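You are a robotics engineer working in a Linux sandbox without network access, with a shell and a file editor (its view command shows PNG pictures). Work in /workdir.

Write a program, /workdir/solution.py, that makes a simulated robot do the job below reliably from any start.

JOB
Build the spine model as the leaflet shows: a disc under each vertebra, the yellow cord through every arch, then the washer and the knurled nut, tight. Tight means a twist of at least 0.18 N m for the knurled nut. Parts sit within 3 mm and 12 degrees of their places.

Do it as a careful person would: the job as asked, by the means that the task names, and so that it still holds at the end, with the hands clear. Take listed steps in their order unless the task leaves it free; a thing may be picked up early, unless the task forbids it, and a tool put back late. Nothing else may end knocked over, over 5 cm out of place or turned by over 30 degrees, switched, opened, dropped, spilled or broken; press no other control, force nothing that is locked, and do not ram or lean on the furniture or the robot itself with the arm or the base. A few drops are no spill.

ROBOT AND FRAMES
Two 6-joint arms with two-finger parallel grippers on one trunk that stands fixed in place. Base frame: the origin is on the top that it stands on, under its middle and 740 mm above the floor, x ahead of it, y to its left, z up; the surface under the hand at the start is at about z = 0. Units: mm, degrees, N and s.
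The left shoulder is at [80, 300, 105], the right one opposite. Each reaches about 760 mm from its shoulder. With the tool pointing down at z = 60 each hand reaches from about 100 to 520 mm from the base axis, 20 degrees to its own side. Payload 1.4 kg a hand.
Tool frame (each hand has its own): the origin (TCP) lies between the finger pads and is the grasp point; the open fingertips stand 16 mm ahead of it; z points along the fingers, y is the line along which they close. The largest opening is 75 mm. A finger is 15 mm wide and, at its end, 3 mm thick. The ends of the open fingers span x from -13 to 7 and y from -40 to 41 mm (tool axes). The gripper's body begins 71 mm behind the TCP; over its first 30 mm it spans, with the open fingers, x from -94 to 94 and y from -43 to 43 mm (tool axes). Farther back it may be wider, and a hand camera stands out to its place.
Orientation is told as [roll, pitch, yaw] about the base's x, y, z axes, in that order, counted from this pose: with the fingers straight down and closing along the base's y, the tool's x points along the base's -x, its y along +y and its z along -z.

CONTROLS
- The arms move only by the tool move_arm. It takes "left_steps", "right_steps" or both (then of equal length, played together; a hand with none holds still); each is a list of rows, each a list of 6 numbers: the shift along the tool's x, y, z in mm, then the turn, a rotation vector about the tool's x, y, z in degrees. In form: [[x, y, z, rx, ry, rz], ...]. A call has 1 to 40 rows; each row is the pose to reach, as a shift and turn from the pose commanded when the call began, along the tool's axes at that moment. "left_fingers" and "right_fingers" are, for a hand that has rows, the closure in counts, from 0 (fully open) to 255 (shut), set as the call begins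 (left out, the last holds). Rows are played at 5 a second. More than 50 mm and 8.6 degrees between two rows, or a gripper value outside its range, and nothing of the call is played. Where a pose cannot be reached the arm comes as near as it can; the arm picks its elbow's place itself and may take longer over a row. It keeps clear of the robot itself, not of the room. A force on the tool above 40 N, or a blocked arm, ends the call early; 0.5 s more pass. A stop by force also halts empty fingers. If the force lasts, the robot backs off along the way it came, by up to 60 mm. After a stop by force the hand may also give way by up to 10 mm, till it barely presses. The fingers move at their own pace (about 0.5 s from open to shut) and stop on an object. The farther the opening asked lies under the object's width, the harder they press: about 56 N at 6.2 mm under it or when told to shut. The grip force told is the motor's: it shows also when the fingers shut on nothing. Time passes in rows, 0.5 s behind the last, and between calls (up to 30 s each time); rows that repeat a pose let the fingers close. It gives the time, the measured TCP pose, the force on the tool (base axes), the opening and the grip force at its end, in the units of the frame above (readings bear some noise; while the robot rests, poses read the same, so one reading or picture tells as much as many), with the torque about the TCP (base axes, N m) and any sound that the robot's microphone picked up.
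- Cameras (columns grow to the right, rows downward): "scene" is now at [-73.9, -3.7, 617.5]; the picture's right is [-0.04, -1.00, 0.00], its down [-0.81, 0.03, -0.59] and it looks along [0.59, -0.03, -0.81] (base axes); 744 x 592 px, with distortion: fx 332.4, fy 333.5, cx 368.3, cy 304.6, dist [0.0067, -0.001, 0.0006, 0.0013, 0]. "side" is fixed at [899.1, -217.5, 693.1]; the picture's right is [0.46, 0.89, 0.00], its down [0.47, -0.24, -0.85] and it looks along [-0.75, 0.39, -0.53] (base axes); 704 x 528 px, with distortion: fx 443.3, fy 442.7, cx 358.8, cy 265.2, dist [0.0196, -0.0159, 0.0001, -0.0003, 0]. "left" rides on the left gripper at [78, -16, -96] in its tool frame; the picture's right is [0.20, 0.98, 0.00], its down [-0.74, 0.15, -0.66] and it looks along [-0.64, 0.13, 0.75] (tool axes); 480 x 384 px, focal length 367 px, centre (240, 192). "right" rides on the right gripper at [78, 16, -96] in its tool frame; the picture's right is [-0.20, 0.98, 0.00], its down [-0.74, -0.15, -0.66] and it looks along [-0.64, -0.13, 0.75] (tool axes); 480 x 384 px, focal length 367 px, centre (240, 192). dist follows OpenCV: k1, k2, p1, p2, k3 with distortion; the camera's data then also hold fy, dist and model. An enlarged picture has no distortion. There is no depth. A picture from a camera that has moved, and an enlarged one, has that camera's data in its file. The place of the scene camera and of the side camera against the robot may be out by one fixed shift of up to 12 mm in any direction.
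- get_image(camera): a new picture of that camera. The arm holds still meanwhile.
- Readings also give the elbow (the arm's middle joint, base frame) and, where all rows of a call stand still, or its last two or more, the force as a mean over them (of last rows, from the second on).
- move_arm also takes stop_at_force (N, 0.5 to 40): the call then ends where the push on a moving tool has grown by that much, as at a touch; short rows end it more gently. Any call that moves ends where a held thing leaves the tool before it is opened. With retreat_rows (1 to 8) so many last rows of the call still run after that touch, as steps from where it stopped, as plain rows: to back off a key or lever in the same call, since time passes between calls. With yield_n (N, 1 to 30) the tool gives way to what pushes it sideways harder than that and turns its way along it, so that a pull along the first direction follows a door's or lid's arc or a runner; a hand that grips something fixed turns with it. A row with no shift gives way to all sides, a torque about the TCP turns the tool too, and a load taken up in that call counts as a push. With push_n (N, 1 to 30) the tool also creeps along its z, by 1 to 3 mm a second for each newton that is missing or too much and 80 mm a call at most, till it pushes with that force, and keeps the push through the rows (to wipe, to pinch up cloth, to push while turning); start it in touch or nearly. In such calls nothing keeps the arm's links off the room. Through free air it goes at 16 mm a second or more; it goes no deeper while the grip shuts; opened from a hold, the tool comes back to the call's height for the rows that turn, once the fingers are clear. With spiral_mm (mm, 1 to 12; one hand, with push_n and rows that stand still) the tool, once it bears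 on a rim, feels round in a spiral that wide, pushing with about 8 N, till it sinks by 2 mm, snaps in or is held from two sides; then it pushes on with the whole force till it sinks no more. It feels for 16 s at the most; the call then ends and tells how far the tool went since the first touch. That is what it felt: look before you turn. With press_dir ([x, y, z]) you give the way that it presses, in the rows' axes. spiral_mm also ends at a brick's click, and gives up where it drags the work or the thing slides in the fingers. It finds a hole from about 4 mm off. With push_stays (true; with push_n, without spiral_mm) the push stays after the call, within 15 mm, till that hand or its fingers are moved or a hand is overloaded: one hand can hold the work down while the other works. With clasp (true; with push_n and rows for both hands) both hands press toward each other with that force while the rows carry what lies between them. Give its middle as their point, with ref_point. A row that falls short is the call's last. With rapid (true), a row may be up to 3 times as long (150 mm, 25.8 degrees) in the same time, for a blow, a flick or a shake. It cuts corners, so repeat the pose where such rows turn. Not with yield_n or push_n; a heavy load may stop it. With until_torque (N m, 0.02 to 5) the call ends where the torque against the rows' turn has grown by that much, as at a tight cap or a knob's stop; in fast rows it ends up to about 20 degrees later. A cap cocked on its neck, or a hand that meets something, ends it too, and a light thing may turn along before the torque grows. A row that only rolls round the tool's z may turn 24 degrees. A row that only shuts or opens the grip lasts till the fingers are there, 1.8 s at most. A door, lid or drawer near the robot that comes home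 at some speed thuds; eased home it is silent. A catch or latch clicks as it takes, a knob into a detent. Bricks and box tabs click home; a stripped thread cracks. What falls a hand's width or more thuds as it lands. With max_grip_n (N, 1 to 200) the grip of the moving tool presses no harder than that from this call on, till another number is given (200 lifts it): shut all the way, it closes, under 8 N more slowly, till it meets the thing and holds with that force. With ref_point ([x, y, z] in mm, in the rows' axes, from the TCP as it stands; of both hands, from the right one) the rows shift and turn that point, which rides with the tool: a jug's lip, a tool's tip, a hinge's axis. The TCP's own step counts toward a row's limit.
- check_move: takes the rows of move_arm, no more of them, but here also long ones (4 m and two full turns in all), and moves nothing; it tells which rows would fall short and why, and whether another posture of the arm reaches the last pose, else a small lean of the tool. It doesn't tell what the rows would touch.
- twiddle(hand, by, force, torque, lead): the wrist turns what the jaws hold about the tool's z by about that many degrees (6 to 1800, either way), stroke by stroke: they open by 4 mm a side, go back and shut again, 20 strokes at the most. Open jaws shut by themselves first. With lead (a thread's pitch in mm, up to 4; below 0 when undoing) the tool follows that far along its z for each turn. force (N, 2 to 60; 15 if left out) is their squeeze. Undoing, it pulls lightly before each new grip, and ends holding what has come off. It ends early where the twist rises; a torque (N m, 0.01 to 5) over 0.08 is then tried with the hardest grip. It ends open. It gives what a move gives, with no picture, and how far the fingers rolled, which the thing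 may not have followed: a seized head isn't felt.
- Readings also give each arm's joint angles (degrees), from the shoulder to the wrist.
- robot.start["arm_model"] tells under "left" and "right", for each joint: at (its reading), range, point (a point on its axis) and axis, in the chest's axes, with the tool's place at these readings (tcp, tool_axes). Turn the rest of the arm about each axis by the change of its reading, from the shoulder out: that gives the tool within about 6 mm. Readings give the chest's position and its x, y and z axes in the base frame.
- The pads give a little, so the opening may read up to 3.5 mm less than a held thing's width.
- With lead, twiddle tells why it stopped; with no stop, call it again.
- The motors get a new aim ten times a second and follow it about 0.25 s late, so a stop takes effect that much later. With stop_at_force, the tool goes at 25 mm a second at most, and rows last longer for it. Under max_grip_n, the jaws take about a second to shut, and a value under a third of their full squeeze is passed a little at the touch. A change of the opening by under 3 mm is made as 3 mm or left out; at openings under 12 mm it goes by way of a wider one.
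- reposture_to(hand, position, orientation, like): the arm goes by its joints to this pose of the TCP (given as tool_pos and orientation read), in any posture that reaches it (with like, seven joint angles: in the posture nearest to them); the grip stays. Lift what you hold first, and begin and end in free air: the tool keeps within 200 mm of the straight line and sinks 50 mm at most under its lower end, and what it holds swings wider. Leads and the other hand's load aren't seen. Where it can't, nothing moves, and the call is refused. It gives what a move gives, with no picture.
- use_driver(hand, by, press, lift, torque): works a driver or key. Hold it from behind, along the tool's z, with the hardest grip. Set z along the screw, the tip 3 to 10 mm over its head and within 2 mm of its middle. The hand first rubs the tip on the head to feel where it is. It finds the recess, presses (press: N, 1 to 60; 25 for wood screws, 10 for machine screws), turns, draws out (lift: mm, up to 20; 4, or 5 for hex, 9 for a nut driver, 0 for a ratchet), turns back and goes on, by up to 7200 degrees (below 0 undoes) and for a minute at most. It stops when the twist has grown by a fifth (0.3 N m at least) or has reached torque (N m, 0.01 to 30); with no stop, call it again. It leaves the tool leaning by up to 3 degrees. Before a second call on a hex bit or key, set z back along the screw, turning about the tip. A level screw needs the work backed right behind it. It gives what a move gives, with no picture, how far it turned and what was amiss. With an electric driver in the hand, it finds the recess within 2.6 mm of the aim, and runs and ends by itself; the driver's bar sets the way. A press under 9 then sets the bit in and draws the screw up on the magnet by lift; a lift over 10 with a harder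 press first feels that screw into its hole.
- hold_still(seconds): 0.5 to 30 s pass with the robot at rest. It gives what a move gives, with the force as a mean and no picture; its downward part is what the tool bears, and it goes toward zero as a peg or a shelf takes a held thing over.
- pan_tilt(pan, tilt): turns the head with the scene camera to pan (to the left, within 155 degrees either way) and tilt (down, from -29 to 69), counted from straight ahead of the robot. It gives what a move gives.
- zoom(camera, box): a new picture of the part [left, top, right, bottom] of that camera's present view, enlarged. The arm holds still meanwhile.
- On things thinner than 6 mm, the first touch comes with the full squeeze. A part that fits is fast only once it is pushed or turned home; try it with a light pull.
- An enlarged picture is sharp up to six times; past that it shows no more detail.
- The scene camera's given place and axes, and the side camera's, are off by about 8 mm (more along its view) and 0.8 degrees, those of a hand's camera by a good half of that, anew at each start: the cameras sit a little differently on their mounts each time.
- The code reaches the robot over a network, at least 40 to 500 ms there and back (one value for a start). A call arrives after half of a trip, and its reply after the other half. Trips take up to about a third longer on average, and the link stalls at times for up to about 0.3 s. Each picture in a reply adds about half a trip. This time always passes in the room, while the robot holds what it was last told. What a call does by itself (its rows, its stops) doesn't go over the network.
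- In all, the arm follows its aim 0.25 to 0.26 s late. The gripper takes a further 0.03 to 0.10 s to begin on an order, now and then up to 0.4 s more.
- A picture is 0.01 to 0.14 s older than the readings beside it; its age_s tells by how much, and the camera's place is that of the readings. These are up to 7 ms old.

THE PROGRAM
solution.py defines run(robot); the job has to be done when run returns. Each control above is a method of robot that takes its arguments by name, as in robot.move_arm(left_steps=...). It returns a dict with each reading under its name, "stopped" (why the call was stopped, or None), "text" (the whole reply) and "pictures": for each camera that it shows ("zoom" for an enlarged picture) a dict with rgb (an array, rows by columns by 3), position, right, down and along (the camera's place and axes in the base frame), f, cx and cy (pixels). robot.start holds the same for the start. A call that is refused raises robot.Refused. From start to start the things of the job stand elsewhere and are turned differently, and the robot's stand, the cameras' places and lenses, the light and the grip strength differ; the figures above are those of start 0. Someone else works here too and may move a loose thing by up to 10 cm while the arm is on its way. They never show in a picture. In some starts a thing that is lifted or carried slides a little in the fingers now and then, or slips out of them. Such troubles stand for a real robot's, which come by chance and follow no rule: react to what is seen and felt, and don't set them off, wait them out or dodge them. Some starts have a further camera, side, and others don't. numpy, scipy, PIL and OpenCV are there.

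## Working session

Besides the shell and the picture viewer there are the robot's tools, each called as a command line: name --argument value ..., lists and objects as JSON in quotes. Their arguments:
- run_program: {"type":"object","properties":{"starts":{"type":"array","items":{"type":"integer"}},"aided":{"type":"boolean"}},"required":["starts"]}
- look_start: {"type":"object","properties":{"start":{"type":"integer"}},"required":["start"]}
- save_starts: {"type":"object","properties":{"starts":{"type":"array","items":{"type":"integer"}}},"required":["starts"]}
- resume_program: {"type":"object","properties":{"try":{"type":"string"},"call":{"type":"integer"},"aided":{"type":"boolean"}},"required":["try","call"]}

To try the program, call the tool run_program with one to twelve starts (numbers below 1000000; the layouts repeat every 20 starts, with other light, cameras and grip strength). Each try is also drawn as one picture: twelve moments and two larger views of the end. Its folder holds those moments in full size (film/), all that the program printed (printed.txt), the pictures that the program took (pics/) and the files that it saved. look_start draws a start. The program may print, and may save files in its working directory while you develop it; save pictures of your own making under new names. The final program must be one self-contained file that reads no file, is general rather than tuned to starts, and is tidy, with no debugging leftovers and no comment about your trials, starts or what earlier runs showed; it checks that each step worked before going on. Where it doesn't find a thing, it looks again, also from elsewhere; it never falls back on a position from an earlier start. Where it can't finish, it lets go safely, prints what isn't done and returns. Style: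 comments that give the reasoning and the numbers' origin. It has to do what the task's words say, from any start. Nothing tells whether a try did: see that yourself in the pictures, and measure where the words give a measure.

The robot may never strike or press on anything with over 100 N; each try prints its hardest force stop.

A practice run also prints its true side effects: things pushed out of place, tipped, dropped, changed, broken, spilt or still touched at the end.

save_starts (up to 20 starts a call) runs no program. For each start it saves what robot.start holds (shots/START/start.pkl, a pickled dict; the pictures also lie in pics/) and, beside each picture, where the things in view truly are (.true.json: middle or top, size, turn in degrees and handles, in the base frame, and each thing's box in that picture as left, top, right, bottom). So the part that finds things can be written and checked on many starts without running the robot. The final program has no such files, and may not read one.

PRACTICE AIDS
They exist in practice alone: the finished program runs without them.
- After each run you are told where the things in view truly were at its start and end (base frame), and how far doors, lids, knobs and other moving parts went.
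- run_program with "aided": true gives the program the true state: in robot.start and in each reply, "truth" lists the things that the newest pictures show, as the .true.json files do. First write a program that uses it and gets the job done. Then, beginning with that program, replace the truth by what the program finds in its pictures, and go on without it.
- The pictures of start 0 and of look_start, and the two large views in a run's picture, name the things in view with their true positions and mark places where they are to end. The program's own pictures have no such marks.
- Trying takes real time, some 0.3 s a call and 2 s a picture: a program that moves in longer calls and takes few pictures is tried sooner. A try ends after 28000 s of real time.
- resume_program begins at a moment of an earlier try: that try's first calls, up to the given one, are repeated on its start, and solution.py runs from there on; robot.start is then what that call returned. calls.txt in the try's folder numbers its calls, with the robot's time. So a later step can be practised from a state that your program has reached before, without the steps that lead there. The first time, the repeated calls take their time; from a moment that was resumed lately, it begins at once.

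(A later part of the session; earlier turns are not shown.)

run_program --starts '[42,43,45,46,48,49,51,52,55,57,58,59]'

```text
start 42: the program ran to its end; ended at 771 s after 449 calls; force stops 0; side effects: sp nut is still touched; picture: runs/034_start42/film.png
truly, at the start (base frame, mm): spine stand middle [315.0, 14.0, 129.0], turned -88.0 degrees; spinal disc middle [253.0, 131.0, 14.0], turned -88.0 degrees; purple vertebra middle [433.0, -192.0, 22.0], turned -78.0 degrees; spinal disc middle [353.0, 241.0, 14.0], turned -88.0 degrees; blue vertebra middle [384.0, 137.0, 22.0], turned -98.0 degrees; spinal disc middle [469.0, 290.0, 13.0], turned 131.0 degrees; green vertebra middle [270.0, -128.0, 22.0], turned -83.0 degrees; spinal disc middle [233.0, -225.0, 14.0], turned -88.0 degrees; orange vertebra middle [267.0, 243.0, 22.0], turned 178.0 degrees; spinal disc middle [293.0, -222.0, 14.0], turned 1.0 degrees; red vertebra middle [380.0, -108.0, 22.0], turned -94.0 degrees; thick washer middle [467.0, 180.0, 12.0], turned -17.0 degrees; knurled nut middle [482.0, -32.0, 18.0], turned -76.0 degrees; muscle stimulator middle [324.0, -351.0, 59.0], turned 2.0 degrees; green lead middle [457.0, -433.0, 13.0]; electrotherapy board middle [457.0, -436.0, 5.0], turned 2.0 degrees
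truly, at the end (base frame, mm): spine stand middle [315.0, 14.0, 129.0], turned -88.0 degrees; spinal disc middle [302.0, 13.0, 76.0], turned -61.0 degrees; purple vertebra middle [329.0, 14.0, 91.0], turned -87.0 degrees; spinal disc middle [303.0, 14.0, 138.0], turned -105.0 degrees; blue vertebra middle [330.0, 15.0, 122.0], turned -85.0 degrees; spinal disc middle [304.0, 13.0, 199.0], turned 27.0 degrees; green vertebra middle [330.0, 14.0, 153.0], turned -89.0 degrees; spinal disc middle [303.0, 13.0, 168.0], turned -25.0 degrees; orange vertebra middle [330.0, 15.0, 184.0], turned -88.0 degrees; spinal disc middle [303.0, 13.0, 107.0], turned 35.0 degrees; red vertebra middle [330.0, 14.0, 215.0], turned -88.0 degrees; thick washer middle [303.0, 13.0, 228.0], turned -48.0 degrees; knurled nut middle [303.0, 13.0, 263.0], turned -60.0 degrees; spine model board middle [333.0, 14.0, 5.0], turned -88.0 degrees; spine model leaflet middle [607.0, 26.0, 133.0], turned -88.0 degrees; muscle stimulator middle [324.0, -351.0, 59.0], turned 2.0 degrees
STOP nut lined up

start 43: the program ran to its end; ended at 639 s after 407 calls; force stops 0; side effects: sp nut is still touched; picture: runs/034_start43/film.png
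truly, at the start (base frame, mm): spine stand middle [294.0, 6.0, 129.0], turned -82.0 degrees; spinal disc middle [267.0, 107.0, 14.0], turned 101.0 degrees; purple vertebra middle [431.0, -187.0, 22.0], turned -72.0 degrees; spinal disc middle [311.0, 236.0, 14.0], turned -82.0 degrees; blue vertebra middle [351.0, 136.0, 22.0], turned -92.0 degrees; spinal disc middle [434.0, 169.0, 14.0], turned 12.0 degrees; green vertebra middle [263.0, -139.0, 22.0], turned -77.0 degrees; spinal disc middle [235.0, -239.0, 14.0], turned -82.0 degrees; orange vertebra middle [215.0, 206.0, 22.0], turned -90.0 degrees; spinal disc middle [324.0, -224.0, 14.0], turned -82.0 degrees; red vertebra middle [370.0, -109.0, 22.0], turned -88.0 degrees; thick washer middle [415.0, 99.0, 12.0], turned -82.0 degrees; knurled nut middle [435.0, -40.0, 18.0], turned -82.0 degrees; muscle stimulator middle [330.0, -374.0, 59.0], turned 6.0 degrees; blue shorts middle [455.0, 449.0, 33.0], its own corners (two of the hem, then the upper outer ends) [[507.0, 446.0, 1.0], [487.0, 564.0, 1.0], [378.0, 565.0, 5.0], [369.0, 414.0, 3.0]], the middle of its top edge [429.0, 525.0, 1.0], 19% lying open; electrotherapy board middle [469.0, -450.0, 5.0], turned 6.0 degrees
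truly, at the end (base frame, mm): spine stand middle [294.0, 6.0, 129.0], turned -82.0 degrees; spinal disc middle [282.0, 5.0, 168.0], turned 168.0 degrees; purple vertebra middle [309.0, 6.0, 91.0], turned -87.0 degrees; spinal disc middle [282.0, 5.0, 107.0], turned -75.0 degrees; blue vertebra middle [308.0, 8.0, 122.0], turned -84.0 degrees; spinal disc middle [282.0, 4.0, 199.0], turned -10.0 degrees; green vertebra middle [308.0, 9.0, 153.0], turned -80.0 degrees; spinal disc middle [282.0, 5.0, 76.0], turned -18.0 degrees; orange vertebra middle [309.0, 7.0, 184.0], turned -85.0 degrees; spinal disc middle [283.0, 4.0, 138.0], turned -54.0 degrees; red vertebra middle [309.0, 8.0, 215.0], turned -83.0 degrees; thick washer middle [282.0, 5.0, 228.0], turned -135.0 degrees; knurled nut middle [283.0, 3.0, 261.0], turned -74.0 degrees; spine model board middle [312.0, 9.0, 5.0], turned -82.0 degrees; spine model leaflet middle [587.0, 21.0, 133.0], turned -84.0 degrees; muscle stimulator middle [330.0, -374.0, 59.0], turned 6.0 degrees
STOP nut lined up

start 45: the program ran to its end; ended at 711 s after 422 calls; force stops 0; side effects: sp nut is still touched; picture: runs/034_start45/film.png
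truly, at the start (base frame, mm): spine stand middle [279.0, 3.0, 129.0], turned -90.0 degrees; spinal disc middle [222.0, 123.0, 14.0], turned -90.0 degrees; purple vertebra middle [398.0, -231.0, 22.0], turned 80.0 degrees; spinal disc middle [327.0, 228.0, 14.0], turned -90.0 degrees; blue vertebra middle [353.0, 124.0, 22.0], turned -100.0 degrees; spinal disc middle [396.0, 254.0, 14.0], turned -44.0 degrees; green vertebra middle [229.0, -136.0, 22.0], turned -85.0 degrees; spinal disc middle [210.0, -238.0, 14.0], turned -106.0 degrees; orange vertebra middle [228.0, 212.0, 22.0], turned -98.0 degrees; spinal disc middle [277.0, -229.0, 14.0], turned -90.0 degrees; red vertebra middle [339.0, -121.0, 22.0], turned -96.0 degrees; thick washer middle [412.0, 78.0, 12.0], turned -90.0 degrees; knurled nut middle [439.0, -109.0, 18.0], turned -96.0 degrees; muscle stimulator middle [289.0, -390.0, 59.0], turned 1.0 degrees; blue shorts middle [491.0, 418.0, 33.0], its own corners (two of the hem, then the upper outer ends) [[542.0, 410.0, 1.0], [534.0, 530.0, 1.0], [425.0, 541.0, 5.0], [402.0, 391.0, 3.0]], the middle of its top edge [472.0, 496.0, 1.0], 19% lying open; suction unit middle [549.0, -386.0, 59.0], turned 1.0 degrees
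truly, at the end (base frame, mm): spine stand middle [279.0, 3.0, 129.0], turned -90.0 degrees; spinal disc middle [268.0, 4.0, 107.0], turned -49.0 degrees; purple vertebra middle [293.0, 2.0, 91.0], turned -94.0 degrees; spinal disc middle [267.0, 3.0, 168.0], turned -108.0 degrees; blue vertebra middle [294.0, 2.0, 122.0], turned -92.0 degrees; spinal disc middle [268.0, 4.0, 199.0], turned -61.0 degrees; green vertebra middle [293.0, 3.0, 153.0], turned -90.0 degrees; spinal disc middle [266.0, 4.0, 76.0], turned -27.0 degrees; orange vertebra middle [294.0, 4.0, 184.0], turned -89.0 degrees; spinal disc middle [267.0, 3.0, 138.0], turned -27.0 degrees; red vertebra middle [294.0, 3.0, 215.0], turned -89.0 degrees; thick washer middle [267.0, 3.0, 228.0], turned -148.0 degrees; knurled nut middle [266.0, 4.0, 264.0], turned -75.0 degrees; spine model board middle [297.0, 3.0, 5.0], turned -90.0 degrees; spine model leaflet middle [571.0, -65.0, 133.0], turned -91.0 degrees
STOP nut lined up

start 46: the program ran to its end; ended at 654 s after 415 calls; force stops 0; side effects: sp nut is still touched; picture: runs/034_start46/film.png
truly, at the start (base frame, mm): spine stand middle [345.0, 2.0, 129.0], turned -89.0 degrees; spinal disc middle [312.0, 121.0, 14.0], turned 40.0 degrees; purple vertebra middle [459.0, -205.0, 22.0], turned -79.0 degrees; spinal disc middle [391.0, 268.0, 14.0], turned 24.0 degrees; blue vertebra middle [416.0, 125.0, 22.0], turned -99.0 degrees; spinal disc middle [545.0, 266.0, 4.0], turned 7.0 degrees; green vertebra middle [298.0, -138.0, 22.0], turned -84.0 degrees; spinal disc middle [269.0, -229.0, 14.0], turned -90.0 degrees; orange vertebra middle [290.0, 210.0, 22.0], turned -97.0 degrees; spinal disc middle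 [344.0, -265.0, 14.0], turned -61.0 degrees; red vertebra middle [407.0, -121.0, 22.0], turned -95.0 degrees; thick washer middle [472.0, 203.0, 12.0], turned -80.0 degrees; knurled nut middle [513.0, -110.0, 18.0], turned 23.0 degrees; muscle stimulator middle [360.0, -366.0, 59.0], turned 2.0 degrees; green lead middle [492.0, -451.0, 13.0]; electrotherapy board middle [493.0, -453.0, 5.0], turned 2.0 degrees
truly, at the end (base frame, mm): spine stand middle [345.0, 2.0, 129.0], turned -89.0 degrees; spinal disc middle [333.0, 3.0, 107.0], turned 45.0 degrees; purple vertebra middle [360.0, 4.0, 91.0], turned -86.0 degrees; spinal disc middle [333.0, 3.0, 138.0], turned -6.0 degrees; blue vertebra middle [359.0, 2.0, 122.0], turned -91.0 degrees; spinal disc middle [332.0, 3.0, 168.0], turned -43.0 degrees; green vertebra middle [359.0, 2.0, 153.0], turned -90.0 degrees; spinal disc middle [332.0, 2.0, 76.0], turned -40.0 degrees; orange vertebra middle [359.0, 2.0, 184.0], turned -90.0 degrees; spinal disc middle [332.0, 2.0, 199.0], turned 43.0 degrees; red vertebra middle [360.0, 2.0, 215.0], turned -90.0 degrees; thick washer middle [332.0, 2.0, 228.0], turned -137.0 degrees; knurled nut middle [332.0, 2.0, 263.0], turned 34.0 degrees; spine model board middle [363.0, 3.0, 5.0], turned -89.0 degrees; spine model leaflet middle [655.0, 2.0, 133.0], turned -89.0 degrees; muscle stimulator middle [360.0, -366.0, 59.0], turned 2.0 degrees
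STOP nut lined up

start 48: the program ran to its end; ended at 649 s after 410 calls; force stops 0; side effects: sp nut is still touched; picture: runs/034_start48/film.png
truly, at the start (base frame, mm): spine stand middle [348.0, 6.0, 129.0], turned -87.0 degrees; spinal disc middle [262.0, 105.0, 14.0], turned -2.0 degrees; purple vertebra middle [469.0, -198.0, 22.0], turned -77.0 degrees; spinal disc middle [386.0, 247.0, 14.0], turned 90.0 degrees; blue vertebra middle [415.0, 131.0, 22.0], turned -97.0 degrees; spinal disc middle [458.0, 244.0, 14.0], turned 170.0 degrees; green vertebra middle [305.0, -136.0, 22.0], turned -82.0 degrees; spinal disc middle [269.0, -234.0, 14.0], turned -87.0 degrees; orange vertebra middle [283.0, 221.0, 22.0], turned 25.0 degrees; spinal disc middle [359.0, -226.0, 14.0], turned -87.0 degrees; red vertebra middle [414.0, -115.0, 22.0], turned -93.0 degrees; thick washer middle [495.0, 158.0, 12.0], turned -22.0 degrees; knurled nut middle [484.0, 44.0, 18.0], turned 128.0 degrees; muscle stimulator middle [356.0, -352.0, 59.0], turned 2.0 degrees; green lead middle [488.0, -436.0, 13.0]; electrotherapy board middle [488.0, -438.0, 5.0], turned 2.0 degrees
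truly, at the end (base frame, mm): spine stand middle [348.0, 6.0, 129.0], turned -87.0 degrees; spinal disc middle [335.0, 6.0, 107.0], turned 7.0 degrees; purple vertebra middle [363.0, 4.0, 91.0], turned -93.0 degrees; spinal disc middle [335.0, 5.0, 168.0], turned 74.0 degrees; blue vertebra middle [362.0, 6.0, 122.0], turned -90.0 degrees; spinal disc middle [335.0, 6.0, 199.0], turned 139.0 degrees; green vertebra middle [363.0, 7.0, 153.0], turned -88.0 degrees; spinal disc middle [335.0, 6.0, 76.0], turned -28.0 degrees; orange vertebra middle [363.0, 7.0, 184.0], turned -88.0 degrees; spinal disc middle [336.0, 6.0, 138.0], turned -58.0 degrees; red vertebra middle [362.0, 6.0, 215.0], turned -88.0 degrees; thick washer middle [335.0, 5.0, 228.0], turned -83.0 degrees; knurled nut middle [334.0, 6.0, 264.0], turned 116.0 degrees; spine model board middle [366.0, 7.0, 5.0], turned -87.0 degrees; spine model leaflet middle [647.0, 17.0, 133.0], turned -87.0 degrees; muscle stimulator middle [356.0, -352.0, 59.0], turned 2.0 degrees
STOP nut lined up

start 49: the program ran to its end; ended at 706 s after 420 calls; force stops 0; side effects: sp nut is still touched; picture: runs/034_start49/film.png
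truly, at the start (base frame, mm): spine stand middle [317.0, -2.0, 129.0], turned -86.0 degrees; spinal disc middle [261.0, 96.0, 14.0], turned 180.0 degrees; purple vertebra middle [441.0, -204.0, 22.0], turned -76.0 degrees; spinal disc middle [345.0, 269.0, 14.0], turned 85.0 degrees; blue vertebra middle [383.0, 123.0, 22.0], turned -96.0 degrees; spinal disc middle [544.0, 287.0, 4.0], turned 119.0 degrees; green vertebra middle [277.0, -145.0, 22.0], turned -81.0 degrees; spinal disc middle [242.0, -243.0, 14.0], turned -86.0 degrees; orange vertebra middle [254.0, 265.0, 22.0], turned 1.0 degrees; spinal disc middle [316.0, -251.0, 14.0], turned -103.0 degrees; red vertebra middle [386.0, -122.0, 22.0], turned -92.0 degrees; thick washer middle [445.0, 82.0, 12.0], turned -86.0 degrees; knurled nut middle [453.0, 21.0, 18.0], turned -61.0 degrees; muscle stimulator middle [337.0, -365.0, 59.0], turned 3.0 degrees; green lead middle [472.0, -446.0, 13.0]; electrotherapy board middle [472.0, -448.0, 5.0], turned 3.0 degrees
truly, at the end (base frame, mm): spine stand middle [317.0, -2.0, 129.0], turned -86.0 degrees; spinal disc middle [305.0, -3.0, 138.0], turned -149.0 degrees; purple vertebra middle [332.0, -2.0, 91.0], turned -87.0 degrees; spinal disc middle [305.0, -3.0, 107.0], turned 70.0 degrees; blue vertebra middle [332.0, -2.0, 122.0], turned -88.0 degrees; spinal disc middle [306.0, -3.0, 199.0], turned 67.0 degrees; green vertebra middle [332.0, -2.0, 153.0], turned -87.0 degrees; spinal disc middle [305.0, -4.0, 76.0], turned -25.0 degrees; orange vertebra middle [333.0, -1.0, 184.0], turned -86.0 degrees; spinal disc middle [305.0, -4.0, 168.0], turned -25.0 degrees; red vertebra middle [332.0, -1.0, 215.0], turned -86.0 degrees; thick washer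 middle [306.0, -4.0, 228.0], turned -143.0 degrees; knurled nut middle [305.0, -3.0, 262.0], turned -84.0 degrees; spine model board middle [335.0, -1.0, 5.0], turned -86.0 degrees; spine model leaflet middle [612.0, 14.0, 133.0], turned -89.0 degrees; muscle stimulator middle [337.0, -365.0, 59.0], turned 3.0 degrees
STOP nut lined up

start 51: the program ran to its end; ended at 885 s after 446 calls; force stops 0; side effects: sp nut is still touched; picture: runs/034_start51/film.png
truly, at the start (base frame, mm): spine stand middle [284.0, -9.0, 129.0], turned -86.0 degrees; spinal disc middle [219.0, 107.0, 14.0], turned -86.0 degrees; purple vertebra middle [406.0, -211.0, 22.0], turned -76.0 degrees; spinal disc middle [317.0, 219.0, 14.0], turned -86.0 degrees; blue vertebra middle [350.0, 116.0, 22.0], turned -96.0 degrees; spinal disc middle [414.0, 278.0, 11.0], turned 154.0 degrees; green vertebra middle [216.0, -154.0, 22.0], turned 88.0 degrees; spinal disc middle [207.0, -249.0, 14.0], turned -86.0 degrees; orange vertebra middle [198.0, 201.0, 22.0], turned -31.0 degrees; spinal disc middle [313.0, -213.0, 14.0], turned -175.0 degrees; red vertebra middle [351.0, -129.0, 22.0], turned -92.0 degrees; thick washer middle [411.0, 75.0, 12.0], turned -86.0 degrees; knurled nut middle [447.0, -84.0, 18.0], turned 109.0 degrees; muscle stimulator middle [300.0, -373.0, 59.0], turned 4.0 degrees; suction unit middle [560.0, -356.0, 59.0], turned 4.0 degrees; blue shorts middle [463.0, 444.0, 33.0], its own corners (two of the hem, then the upper outer ends) [[515.0, 439.0, 1.0], [500.0, 557.0, 1.0], [391.0, 563.0, 5.0], [376.0, 412.0, 3.0]], the middle of its top edge [440.0, 521.0, 1.0], 19% lying open
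truly, at the end (base frame, mm): spine stand middle [284.0, -9.0, 129.0], turned -86.0 degrees; spinal disc middle [272.0, -9.0, 76.0], turned -105.0 degrees; purple vertebra middle [299.0, -10.0, 91.0], turned -90.0 degrees; spinal disc middle [272.0, -10.0, 107.0], turned -104.0 degrees; blue vertebra middle [298.0, -9.0, 122.0], turned -90.0 degrees; spinal disc middle [272.0, -9.0, 168.0], turned 64.0 degrees; green vertebra middle [298.0, -8.0, 153.0], turned -86.0 degrees; spinal disc middle [272.0, -9.0, 199.0], turned 12.0 degrees; orange vertebra middle [298.0, -10.0, 184.0], turned -91.0 degrees; spinal disc middle [271.0, -10.0, 138.0], turned -94.0 degrees; red vertebra middle [299.0, -8.0, 215.0], turned -87.0 degrees; thick washer middle [271.0, -10.0, 228.0], turned -135.0 degrees; knurled nut middle [270.0, -9.0, 262.0], turned 112.0 degrees; spine model board middle [302.0, -7.0, 5.0], turned -86.0 degrees; spine model leaflet middle [576.0, 10.0, 133.0], turned -86.0 degrees; muscle stimulator middle [300.0, -373.0, 59.0], turned 4.0 degrees
STOP nut lined up

start 52: the program ran to its end; ended at 737 s after 437 calls; force stops 0; side effects: sp nut is still touched; picture: runs/034_start52/film.png
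truly, at the start (base frame, mm): spine stand middle [338.0, 45.0, 129.0], turned -84.0 degrees; spinal disc middle [254.0, 154.0, 14.0], turned 58.0 degrees; purple vertebra middle [468.0, -153.0, 22.0], turned -74.0 degrees; spinal disc middle [362.0, 273.0, 14.0], turned -84.0 degrees; blue vertebra middle [399.0, 172.0, 22.0], turned -94.0 degrees; spinal disc middle [484.0, 339.0, 9.0], turned -48.0 degrees; green vertebra middle [302.0, -100.0, 22.0], turned -79.0 degrees; spinal disc middle [271.0, -199.0, 14.0], turned -84.0 degrees; orange vertebra middle [265.0, 246.0, 22.0], turned -92.0 degrees; spinal disc middle [360.0, -186.0, 14.0], turned -84.0 degrees; red vertebra middle [410.0, -73.0, 22.0], turned -90.0 degrees; thick washer middle [462.0, 133.0, 12.0], turned -84.0 degrees; knurled nut middle [483.0, 84.0, 18.0], turned 162.0 degrees; muscle stimulator middle [369.0, -319.0, 59.0], turned 6.0 degrees; green lead middle [507.0, -393.0, 13.0]; electrotherapy board middle [508.0, -395.0, 5.0], turned 6.0 degrees
truly, at the end (base frame, mm): spine stand middle [338.0, 45.0, 129.0], turned -84.0 degrees; spinal disc middle [325.0, 43.0, 76.0], turned 77.0 degrees; purple vertebra middle [351.0, 44.0, 91.0], turned -88.0 degrees; spinal disc middle [325.0, 43.0, 138.0], turned -103.0 degrees; blue vertebra middle [352.0, 46.0, 122.0], turned -85.0 degrees; spinal disc middle [326.0, 44.0, 199.0], turned -147.0 degrees; green vertebra middle [352.0, 45.0, 153.0], turned -85.0 degrees; spinal disc middle [325.0, 43.0, 107.0], turned -18.0 degrees; orange vertebra middle [351.0, 46.0, 184.0], turned -84.0 degrees; spinal disc middle [326.0, 43.0, 168.0], turned -49.0 degrees; red vertebra middle [352.0, 45.0, 215.0], turned -85.0 degrees; thick washer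 middle [325.0, 44.0, 228.0], turned -123.0 degrees; knurled nut middle [324.0, 46.0, 265.0], turned 139.0 degrees; spine model board middle [356.0, 47.0, 5.0], turned -84.0 degrees; spine model leaflet middle [629.0, 75.0, 133.0], turned -84.0 degrees; muscle stimulator middle [369.0, -319.0, 59.0], turned 6.0 degrees
STOP nut lined up

start 55: the program ran to its end; ended at 802 s after 470 calls; force stops 0; side effects: sp nut is still touched; picture: runs/034_start55/film.png
truly, at the start (base frame, mm): spine stand middle [323.0, -12.0, 129.0], turned -95.0 degrees; spinal disc middle [271.0, 126.0, 14.0], turned -127.0 degrees; purple vertebra middle [413.0, -232.0, 22.0], turned -85.0 degrees; spinal disc middle [399.0, 231.0, 14.0], turned 31.0 degrees; blue vertebra middle [373.0, 122.0, 22.0], turned 177.0 degrees; spinal disc middle [550.0, 206.0, 4.0], turned -179.0 degrees; green vertebra middle [260.0, -147.0, 22.0], turned -90.0 degrees; spinal disc middle [205.0, -261.0, 14.0], turned 122.0 degrees; orange vertebra middle [299.0, 257.0, 22.0], turned -19.0 degrees; spinal disc middle [281.0, -272.0, 14.0], turned 105.0 degrees; red vertebra middle [371.0, -142.0, 22.0], turned -101.0 degrees; thick washer middle [491.0, 84.0, 12.0], turned 38.0 degrees; knurled nut middle [453.0, -126.0, 18.0], turned 164.0 degrees; muscle stimulator middle [275.0, -391.0, 59.0], turned -6.0 degrees; suction unit middle [534.0, -420.0, 59.0], turned -6.0 degrees; blue shorts middle [579.0, 384.0, 33.0], its own corners (two of the hem, then the upper outer ends) [[629.0, 370.0, 1.0], [636.0, 489.0, 1.0], [530.0, 514.0, 5.0], [488.0, 369.0, 3.0]], the middle of its top edge [570.0, 464.0, 1.0], 19% lying open
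truly, at the end (base frame, mm): spine stand middle [323.0, -12.0, 129.0], turned -95.0 degrees; spinal disc middle [310.0, -12.0, 107.0], turned -123.0 degrees; purple vertebra middle [337.0, -16.0, 91.0], turned -101.0 degrees; spinal disc middle [311.0, -11.0, 138.0], turned 6.0 degrees; blue vertebra middle [336.0, -14.0, 122.0], turned -97.0 degrees; spinal disc middle [310.0, -11.0, 168.0], turned 151.0 degrees; green vertebra middle [338.0, -13.0, 153.0], turned -95.0 degrees; spinal disc middle [311.0, -11.0, 199.0], turned -165.0 degrees; orange vertebra middle [338.0, -14.0, 184.0], turned -95.0 degrees; spinal disc middle [311.0, -12.0, 76.0], turned 155.0 degrees; red vertebra middle [337.0, -14.0, 215.0], turned -96.0 degrees; thick washer middle [311.0, -11.0, 228.0], turned 2.0 degrees; knurled nut middle [310.0, -11.0, 259.0], turned 177.0 degrees; spine model board middle [341.0, -14.0, 5.0], turned -95.0 degrees; spine model leaflet middle [614.0, -62.0, 133.0], turned -96.0 degrees; muscle stimulator middle [275.0, -391.0, 59.0], turned -6.0 degrees
STOP nut lined up

start 57: the program ran to its end; ended at 763 s after 426 calls; force stops 0; side effects: sp nut is still touched; picture: runs/034_start57/film.png
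truly, at the start (base frame, mm): spine stand middle [310.0, 46.0, 129.0], turned -83.0 degrees; spinal disc middle [246.0, 191.0, 14.0], turned 142.0 degrees; purple vertebra middle [443.0, -150.0, 22.0], turned -73.0 degrees; spinal disc middle [331.0, 276.0, 14.0], turned -83.0 degrees; blue vertebra middle [369.0, 175.0, 22.0], turned -93.0 degrees; spinal disc middle [429.0, 310.0, 14.0], turned 53.0 degrees; green vertebra middle [251.0, -108.0, 22.0], turned 87.0 degrees; spinal disc middle [246.0, -198.0, 14.0], turned -83.0 degrees; orange vertebra middle [205.0, 300.0, 24.0], turned -129.0 degrees; spinal disc middle [335.0, -184.0, 14.0], turned -83.0 degrees; red vertebra middle [383.0, -70.0, 22.0], turned -89.0 degrees; thick washer middle [433.0, 137.0, 12.0], turned -83.0 degrees; knurled nut middle [481.0, -62.0, 18.0], turned -119.0 degrees; muscle stimulator middle [346.0, -317.0, 59.0], turned 7.0 degrees; green lead middle [485.0, -389.0, 13.0]; electrotherapy board middle [485.0, -391.0, 5.0], turned 7.0 degrees
truly, at the end (base frame, mm): spine stand middle [310.0, 46.0, 129.0], turned -83.0 degrees; spinal disc middle [298.0, 45.0, 76.0], turned 76.0 degrees; purple vertebra middle [324.0, 48.0, 91.0], turned -83.0 degrees; spinal disc middle [298.0, 45.0, 107.0], turned -133.0 degrees; blue vertebra middle [324.0, 48.0, 122.0], turned -84.0 degrees; spinal disc middle [299.0, 45.0, 199.0], turned 24.0 degrees; green vertebra middle [325.0, 48.0, 153.0], turned -83.0 degrees; spinal disc middle [298.0, 44.0, 138.0], turned 7.0 degrees; orange vertebra middle [325.0, 48.0, 184.0], turned -84.0 degrees; spinal disc middle [297.0, 44.0, 168.0], turned -45.0 degrees; red vertebra middle [324.0, 47.0, 215.0], turned -83.0 degrees; thick washer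 middle [297.0, 45.0, 228.0], turned -132.0 degrees; knurled nut middle [297.0, 46.0, 263.0], turned -101.0 degrees; spine model board middle [328.0, 49.0, 5.0], turned -83.0 degrees; spine model leaflet middle [600.0, 81.0, 133.0], turned -83.0 degrees; muscle stimulator middle [346.0, -317.0, 59.0], turned 7.0 degrees
STOP nut lined up

start 58: the program ran to its end; ended at 366 s after 194 calls; force stops 0; side effects: none; picture: runs/034_start58/film.png
truly, at the start (base frame, mm): spine stand middle [360.0, 63.0, 129.0], turned -97.0 degrees; spinal disc middle [317.0, 188.0, 14.0], turned -97.0 degrees; purple vertebra middle [469.0, -185.0, 22.0], turned 172.0 degrees; spinal disc middle [434.0, 281.0, 14.0], turned -97.0 degrees; blue vertebra middle [448.0, 174.0, 22.0], turned -107.0 degrees; spinal disc middle [532.0, 289.0, 14.0], turned 36.0 degrees; green vertebra middle [294.0, -70.0, 22.0], turned -92.0 degrees; spinal disc middle [242.0, -160.0, 14.0], turned -97.0 degrees; orange vertebra middle [331.0, 292.0, 22.0], turned -104.0 degrees; spinal disc middle [313.0, -162.0, 14.0], turned 92.0 degrees; red vertebra middle [405.0, -68.0, 22.0], turned -103.0 degrees; thick washer middle [501.0, 122.0, 12.0], turned -97.0 degrees; knurled nut middle [487.0, 41.0, 18.0], turned 177.0 degrees; muscle stimulator middle [312.0, -299.0, 59.0], turned -6.0 degrees; green lead middle [431.0, -401.0, 13.0]; electrotherapy board middle [430.0, -403.0, 5.0], turned -7.0 degrees
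truly, at the end (base frame, mm): spine stand middle [360.0, 63.0, 129.0], turned -97.0 degrees; spinal disc middle [376.0, 210.0, 14.0], turned -96.0 degrees; purple vertebra middle [232.0, -159.0, 22.0], turned -178.0 degrees; spinal disc middle [434.0, 281.0, 14.0], turned -97.0 degrees; blue vertebra middle [448.0, 174.0, 22.0], turned -107.0 degrees; spinal disc middle [532.0, 289.0, 14.0], turned 36.0 degrees; green vertebra middle [294.0, -70.0, 22.0], turned -92.0 degrees; spinal disc middle [348.0, 63.0, 76.0], turned -52.0 degrees; orange vertebra middle [331.0, 292.0, 22.0], turned -104.0 degrees; spinal disc middle [313.0, -162.0, 14.0], turned 92.0 degrees; red vertebra middle [405.0, -68.0, 22.0], turned -103.0 degrees; thick washer middle [501.0, 122.0, 12.0], turned -97.0 degrees; knurled nut middle [487.0, 41.0, 18.0], turned 177.0 degrees; blue plug middle [189.0, -499.0, 17.0], turned 86.0 degrees; red plug middle [193.0, -468.0, 17.0], turned 84.0 degrees; black plug middle [196.0, -437.0, 17.0], turned 87.0 degrees
Not done: the purple vertebra is not where it was. Still to go on: purple vertebra, disc, blue vertebra, disc, green vertebra, disc, orange vertebra, disc, red vertebra, washer, nut; the nut is not tight.

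start 59: the program ran to its end; ended at 746 s after 450 calls; force stops 0; side effects: sp nut is still touched; picture: runs/034_start59/film.png
truly, at the start (base frame, mm): spine stand middle [317.0, -35.0, 129.0], turned -86.0 degrees; spinal disc middle [278.0, 83.0, 14.0], turned -84.0 degrees; purple vertebra middle [442.0, -237.0, 22.0], turned -76.0 degrees; spinal disc middle [348.0, 193.0, 14.0], turned -86.0 degrees; blue vertebra middle [382.0, 90.0, 22.0], turned -96.0 degrees; spinal disc middle [446.0, 212.0, 14.0], turned 3.0 degrees; green vertebra middle [277.0, -179.0, 22.0], turned -81.0 degrees; spinal disc middle [262.0, -280.0, 14.0], turned 150.0 degrees; orange vertebra middle [240.0, 211.0, 22.0], turned 102.0 degrees; spinal disc middle [332.0, -267.0, 14.0], turned -86.0 degrees; red vertebra middle [386.0, -155.0, 22.0], turned -92.0 degrees; thick washer middle [467.0, 124.0, 12.0], turned 2.0 degrees; knurled nut middle [479.0, -97.0, 18.0], turned -26.0 degrees; muscle stimulator middle [351.0, -411.0, 59.0], turned 3.0 degrees; blue shorts middle [522.0, 404.0, 33.0], its own corners (two of the hem, then the upper outer ends) [[573.0, 398.0, 1.0], [560.0, 517.0, 1.0], [451.0, 524.0, 5.0], [434.0, 373.0, 3.0]], the middle of its top edge [499.0, 481.0, 1.0], 19% lying open; green lead middle [486.0, -492.0, 13.0]
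truly, at the end (base frame, mm): spine stand middle [317.0, -35.0, 129.0], turned -86.0 degrees; spinal disc middle [305.0, -36.0, 138.0], turned -69.0 degrees; purple vertebra middle [330.0, -33.0, 91.0], turned -82.0 degrees; spinal disc middle [305.0, -37.0, 168.0], turned -57.0 degrees; blue vertebra middle [331.0, -34.0, 122.0], turned -84.0 degrees; spinal disc middle [305.0, -37.0, 199.0], turned -21.0 degrees; green vertebra middle [331.0, -35.0, 153.0], turned -87.0 degrees; spinal disc middle [305.0, -36.0, 76.0], turned -145.0 degrees; orange vertebra middle [332.0, -34.0, 184.0], turned -86.0 degrees; spinal disc middle [304.0, -37.0, 107.0], turned -60.0 degrees; red vertebra middle [332.0, -35.0, 215.0], turned -86.0 degrees; thick washer middle [306.0, -36.0, 228.0], turned -54.0 degrees; knurled nut middle [305.0, -37.0, 263.0], turned -32.0 degrees; spine model board middle [335.0, -34.0, 5.0], turned -86.0 degrees; spine model leaflet middle [633.0, -29.0, 133.0], turned -88.0 degrees; muscle stimulator middle [351.0, -411.0, 59.0], turned 3.0 degrees
STOP nut lined up
```

```bash
cd /workdir; python3 sm.py 034 150; grep -vE 'trim|found|cal |checkpoint' runs/034_start58/out.txt | tail -45 | cut -c1-200
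```

```text
034_start42 |dis.r <72 disc is not where it was> |dis.l 2x54s57 |pur.r 3x39s58 |dis.r 2x55s59 |blu.l 2x40s50 |dis.l 2x56s69 |gre.l 3x37s61 |dis.r 2x57s58 stage:ora |ora.l 2x36s61 |dis.l 2x57s65 |red.r 2x41s59 |was.l <395 fingers did not close on washer> |was.l 2x43s48 |nut.r end 770s cpu 65 

034_start43 |dis.r 3x38s50 |pur.r 2x42s39 |dis.l 2x48s59 |blu.r 2x37s47 |dis.r 2x41s56 |gre.l 2x39s46 |dis.l 2x53s67 stage:ora |ora.l 2x38s63 |dis.l 2x50s66 |red.r 3x38s55 |was.l 2x44s51 |nut.r end 639s cpu 57 

034_start45 |dis.r 2x59s62 stage:pur |pur.l 2x45s61 |dis.l 2x49s62 |blu.r 2x39s51 |dis.r 3x52s65 |gre.l 2x35s60 |dis.l 2x49s68 stage:ora |ora.l 2x39s62 |dis.l 2x56s65 |red.r 4x34s64 |was.l 2x50s50 |nut.r end 711s cpu 60 

034_start46 |dis.r 2x32s50 |pur.r 2x45s58 |dis.l 2x50s62 |blu.l 2x47s65 |dis.l 2x51s71 |gre.r 2x37s60 |dis.l 2x55s66 stage:ora |ora.l 2x39s68 |dis.r 3x40s62 |red.r 2x40s59 |was.l 2x48s43 |nut.r end 654s cpu 59 

034_start48 |dis.r 2x41s58 |pur.r 2x43s36 |dis.l 2x55s72 |blu.l 3x45s64 |dis.r 2x38s61 |gre.l 2x44s64 |dis.l 2x60s74 stage:ora |ora.l 2x38s66 |dis.l 2x53s72 |red.r 2x41s54 |was.l 2x58s49 |nut.l end 648s cpu 58 

034_start49 |dis.r 2x46s53 |pur.r 2x43s59 |dis.l 2x53s67 |blu.l 3x40s66 |dis.l 2x54s68 |gre.r 2x37s62 |dis.r 2x49s57 stage:ora |ora.l 2x38s60 shift:dis |dis.l 2x52s68 |red.r 2x42s61 |was.l 2x58s48 |nut.l end 706s cpu 57 

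034_start51 |dis.l 3x44s55 |pur.r 4x33s43 |dis.l 2x48s63 |blu.r 3x37s50 |dis.r 2x49s65 stage:gre |gre.l 3x39s56 |dis.l 2x50s64 |ora.r 2x36s45 stage:dis |dis.r 3x51s60 |red.r 4x36s59 |was.l 2x51s38 0x900s46 |nut.r end 884s cpu 63 

034_start52 |dis.l 4x45s53 |pur.r 2x42s39 |dis.r 2x44s59 |blu.l <163 blue is not where it was> |blu.l 2x32s65 |dis.l 2x50s69 |gre.r 2x41s55 |dis.r 2x46s54 stage:ora |ora.l 2x29s56 |dis.l 3x49s61 |red.r 4x34s58 |was.l 2x47s50 |nut.l end 736s cpu 63 

034_start55 |dis.r 2x38s55 |pur.r 2x44s39 |dis.l 2x48s64 |blu.l <154 blue is not where it was> |blu.l <167 blue is not where it was> |blu.l <179 blue is not where it was> |blu.l <191 blue is not where it was> |blu.l 3x36s61 |dis.l <235 disc is not where it was> |dis.l 2x51s68 |gre.l 3x41s57 |dis.l 2x55s71 |ora.l 2x41s63 |dis.r 3x42s59 |red.r 2x39s57 |was.l 2x61s54 0x900s59 |nut.r end 802s cpu 71 

034_start57 |dis.l 3x50s58 |pur.r 2x40s58 |dis.l 2x54s65 |blu.l 3x42s64 |dis.r 2x55s59 stage:gre |gre.r 3x34s60 |dis.r 2x50s60 stage:ora |ora.l 2x39s64 |dis.l 2x46s62 |red.r 2x41s60 |was.l 2x49s49 |nut.r end 762s cpu 62 

034_start58 |dis.r 2x49s53 stage:pur |pur.l <114 purple is not where it was> |pur.l <126 purple is not where it was> |pur.l <138 purple is not where it was> |pur.l <149 purple is not where it was> |pur.l <160 purple is not where it was> |pur.l <171 purple is not where it was> |pur.l <181 purple is not where it was> |pur.l <192 purple is not where it was> <192 GAVEUP purple is not where it was> end 366s cpu 69 

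034_start59 |dis.r 2x40s50 |pur.r 2x43s43 |dis.r 2x39s66 |blu.l <163 left arm stopped: left hand out of reach, approached as far as arm can> <166 left arm stopped: left hand out of reach, approached as far as arm can> |blu.l 3x36s55 |dis.l 2x53s73 |gre.l <250 left arm stopped: left hand out of reach, approached as far as arm can> 2x34s58 |dis.l 2x55s70 stage:ora |ora.l 2x37s61 |dis.l 3x51s64 |red.r 3x35s54 |was.l 2x42s56 |nut.r end 745s cpu 62 

[69 115s] fetch disc right 3.62 [ 240.86 -158.33   10.02] az -10.00 above 16.56
[72 129s] look disc 0.71 [ 240.35 -156.96   10.19] [-0.51  1.38  0.17] -0.74 0.00
[75 133s] arrived [-0.05 -0.1   0.39]
[76 136s] gripped 39.80 41.00 25.90 [ 0.1   0.15 -0.11]
[82 148s] seen left 0.66 [ 0.17  4.24 -0.17] [-0.72  0.83 -0.  ]
[84 150s] seen left 0.54 [-1.87  3.18 -0.57] [ 0.53 -0.61  0.  ]
[85 150s] seen right 0.54 [-0.06 -0.38 -0.54] [-0.01 -0.01  0.  ]
[85 150s] beside [-0.85  1.34  0.  ] [ 1.03 -1.05 -0.  ] 5.21
[87 152s] seen left 0.58 [-1.83  3.72 -0.4 ] [-0.14  0.16  0.  ]
[88 152s] seen right 0.49 [-0.17 -0.38 -0.53] [ 0.14  0.07 -0.  ]
[88 152s] beside [ 0.85 -0.3   0.  ] [ 0.39 -0.31  0.  ] 6.93
[89 154s] lower 229.00 [0.76 0.06 0.96] [2.5, 4.5, 3.1]
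[90 156s] lower 213.00 [ 0.44 -0.32  0.81] [1.6, 1.5, 2.4]
[91 158s] lower 196.00 [0.27 0.04 0.44] [1.1, 1.9, 1.1]
[92 161s] lower 136.00 [-0.7   0.79  0.99] [1.2, 3.1, 0.8]
[96 166s] seated disc 0.53 [-1.31  0.02  1.05] [ 0.    0.   -0.32]
[96 166s] stage purple vertebra right [ 469.39 -153.64    9.97] -97.50 -> [ 231.18 -130.81   10.06] -88.33 grip [ 0.  0. -1.] 0.00
[99 172s] look purple vertebra 0.61 [ 472.39 -155.51   10.11] [ 3.   -1.87  0.14] -0.09 0.00
[102 176s] arrived [-0.34 -0.4  -0.65]
[103 178s] gripped 48.10 49.00 25.60 [-0.58 -0.43 -0.87]
[110 191s] fetch purple vertebra left 1.55 [ 230.87 -130.87   10.06] az -5.00 above 16.76
[114 203s] TROUBLE the purple vertebra is not where it was
[123 214s] base 0.80 [-0.01  0.04 -0.  ] -0.00
[123 214s] fetch purple vertebra left 1.56 [ 229.47 -130.15   10.  ] az -5.00 above 16.76
[126 226s] TROUBLE the purple vertebra is not where it was
[135 237s] base 0.80 [-0.    0.04 -0.  ] -0.00
[135 237s] fetch purple vertebra left 1.56 [ 229.48 -130.14   10.  ] az -5.00 above 16.76
[138 248s] TROUBLE the purple vertebra is not where it was
[146 259s] base 0.80 [-0.01  0.03 -0.  ] -0.00
[146 259s] fetch purple vertebra left 1.56 [ 229.55 -130.09   10.  ] az -5.00 above 16.76
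[149 271s] TROUBLE the purple vertebra is not where it was
[157 282s] base 0.80 [0.01 0.03 0.  ] -0.00
[157 282s] fetch purple vertebra left 1.56 [ 229.54 -130.09   10.  ] az -5.00 above 16.76
[160 293s] TROUBLE the purple vertebra is not where it was
[168 303s] base 0.80 [0.02 0.03 0.  ] -0.00
[168 303s] fetch purple vertebra left 1.56 [ 229.49 -130.13   10.  ] az -5.00 above 16.76
[171 314s] TROUBLE the purple vertebra is not where it was
[178 324s] base 0.80 [-0.01  0.03 -0.  ] -0.00
[178 324s] fetch purple vertebra left 1.56 [ 229.52 -130.08   10.  ] az -5.00 above 16.76
[181 334s] TROUBLE the purple vertebra is not where it was
[189 345s] base 0.80 [0.   0.04 0.  ] -0.00
[189 345s] fetch purple vertebra left 1.56 [ 229.54 -130.07   10.  ] az -5.00 above 16.76
[192 356s] TROUBLE the purple vertebra is not where it was
[192 356s] GAVE UP the purple vertebra is not where it was
[194 366s] cpu 68.74 wall 488.49
```

```bash
cd /workdir && ./py '
L=[]
for run,ns in (("034_start58",(114,126,138)),("034_start55",(154,167,179,191,203,235)),("034_start52",(163,)),("034_start42",(72,))):
    L+=[cv2.imdecode(i,1) for n,t,i in stream(f"runs/{run}/shown.pkl") if n in ns]
mont(L,"/tmp/a.png",4,340)'; grep -vE 'trim|found|cal |checkpoint' runs/034_start59/out.txt | awk -F'[[ ]' '($2>150 && $2<185)||($2>240&&$2<262)' | cut -c1-170;  grep -vE 'trim|cal |checkpoint' runs/034_start55/out.txt | awk -F'[[ ]' '($2>149 && $2<208)' | cut -c1-170
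```

```text
[153 266s] seated disc 0.66 [-2.54 -0.86  1.09] [0.   0.   1.19]
[153 266s] fetch blue vertebra left 2.69 [344.03  97.58   9.76] az -20.00 above 16.76
[156 271s] look blue vertebra 0.72 [343.61  96.5    9.71] [-0.42 -1.07 -0.05] 1.38 0.00
[159 275s] arrived [-0.61  0.18  0.28]
[160 278s] gripped 45.60 46.81 22.00 [-0.15 -0.42 -0.09]
[163 286s] TROUBLE the left arm stopped: left hand out of reach, approached as far as the arm can
[166 289s] TROUBLE the left arm stopped: left hand out of reach, approached as far as the arm can
[181 312s] base 0.61 [-0.08 -0.1  -0.  ] 0.50
[181 312s] fetch blue vertebra left 1.97 [436.08  68.8    9.99] az -25.00 above 16.76
[184 320s] look blue vertebra 0.78 [436.22  68.27   8.81] [ 0.14 -0.53 -1.18] 0.88 0.00
[244 419s] look green vertebra 0.66 [ 240.69 -181.33   13.93] [-3.56  0.91  3.81] 1.65 0.00
[247 423s] arrived [-0.36 -0.48 -0.64]
[248 426s] gripped 44.40 45.15 20.80 [-0.01 -0.31 -1.27]
[250 427s] TROUBLE the left arm stopped: left hand out of reach, approached as far as the arm can
[256 440s] seen right 0.34 [ 1.45  3.22 -2.  ] [ 0.77  2.44 -0.  ]
[258 442s] seen right 0.36 [ 0.09 -1.63 -1.91] [-0.07 -0.22 -0.  ]
[259 442s] seen left 0.78 [-2.6   0.9  -0.04] [-0.16  0.04  0.04]
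[259 442s] beside [0.69 2.18 0.  ] [-1.08 -2.22 -0.41] 14.28
[261 445s] seen right 0.35 [ 1.74 -2.07 -2.31] [ 0.03  0.11 -0.  ]
[151 269s] seated disc 0.64 [-1.7  -0.   -0.04] [0.  0.  1.1]
[151 269s] fetch blue vertebra left 1.60 [385.37 142.19   9.93] az -10.00 above 16.76
[154 274s] TROUBLE the blue vertebra is not where it was
[163 285s] base 0.63 [-0.19  0.05 -0.  ] -0.00
[163 285s] found blue vertebra 0.72 [384.74 141.73  10.  ] -94.50 0.00
[163 285s] fetch blue vertebra left 1.57 [384.74 141.73  10.  ] az -10.00 above 16.76
[167 296s] TROUBLE the blue vertebra is not where it was
[175 304s] base 0.62 [-0.17  0.05 -0.  ] -0.00
[175 304s] found blue vertebra 0.73 [384.75 141.75  10.  ] -94.50 0.00
[175 304s] fetch blue vertebra left 1.57 [384.75 141.75  10.  ] az -10.00 above 16.76
[179 315s] TROUBLE the blue vertebra is not where it was
[187 322s] base 0.62 [-0.2   0.05 -0.  ] -0.00
[187 322s] found blue vertebra 0.73 [384.74 141.75  10.  ] -94.50 0.00
[187 322s] fetch blue vertebra left 1.57 [384.74 141.75  10.  ] az -10.00 above 16.76
[191 334s] TROUBLE the blue vertebra is not where it was
[199 341s] base 0.62 [-0.17  0.06 -0.  ] -0.00
[199 341s] found blue vertebra 0.73 [384.74 141.77  10.  ] -94.50 0.00
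[199 341s] fetch blue vertebra left 1.58 [384.74 141.77  10.  ] az -10.00 above 16.76
[203 353s] look blue vertebra 0.66 [385.76 142.81   8.1 ] [ 1.02  1.04 -1.9 ] 0.79 0.00
[206 357s] arrived [-1.06 -0.79 -0.31]
[207 360s] gripped 46.50 47.70 21.90 [-0.95 -1.09 -0.94]
```

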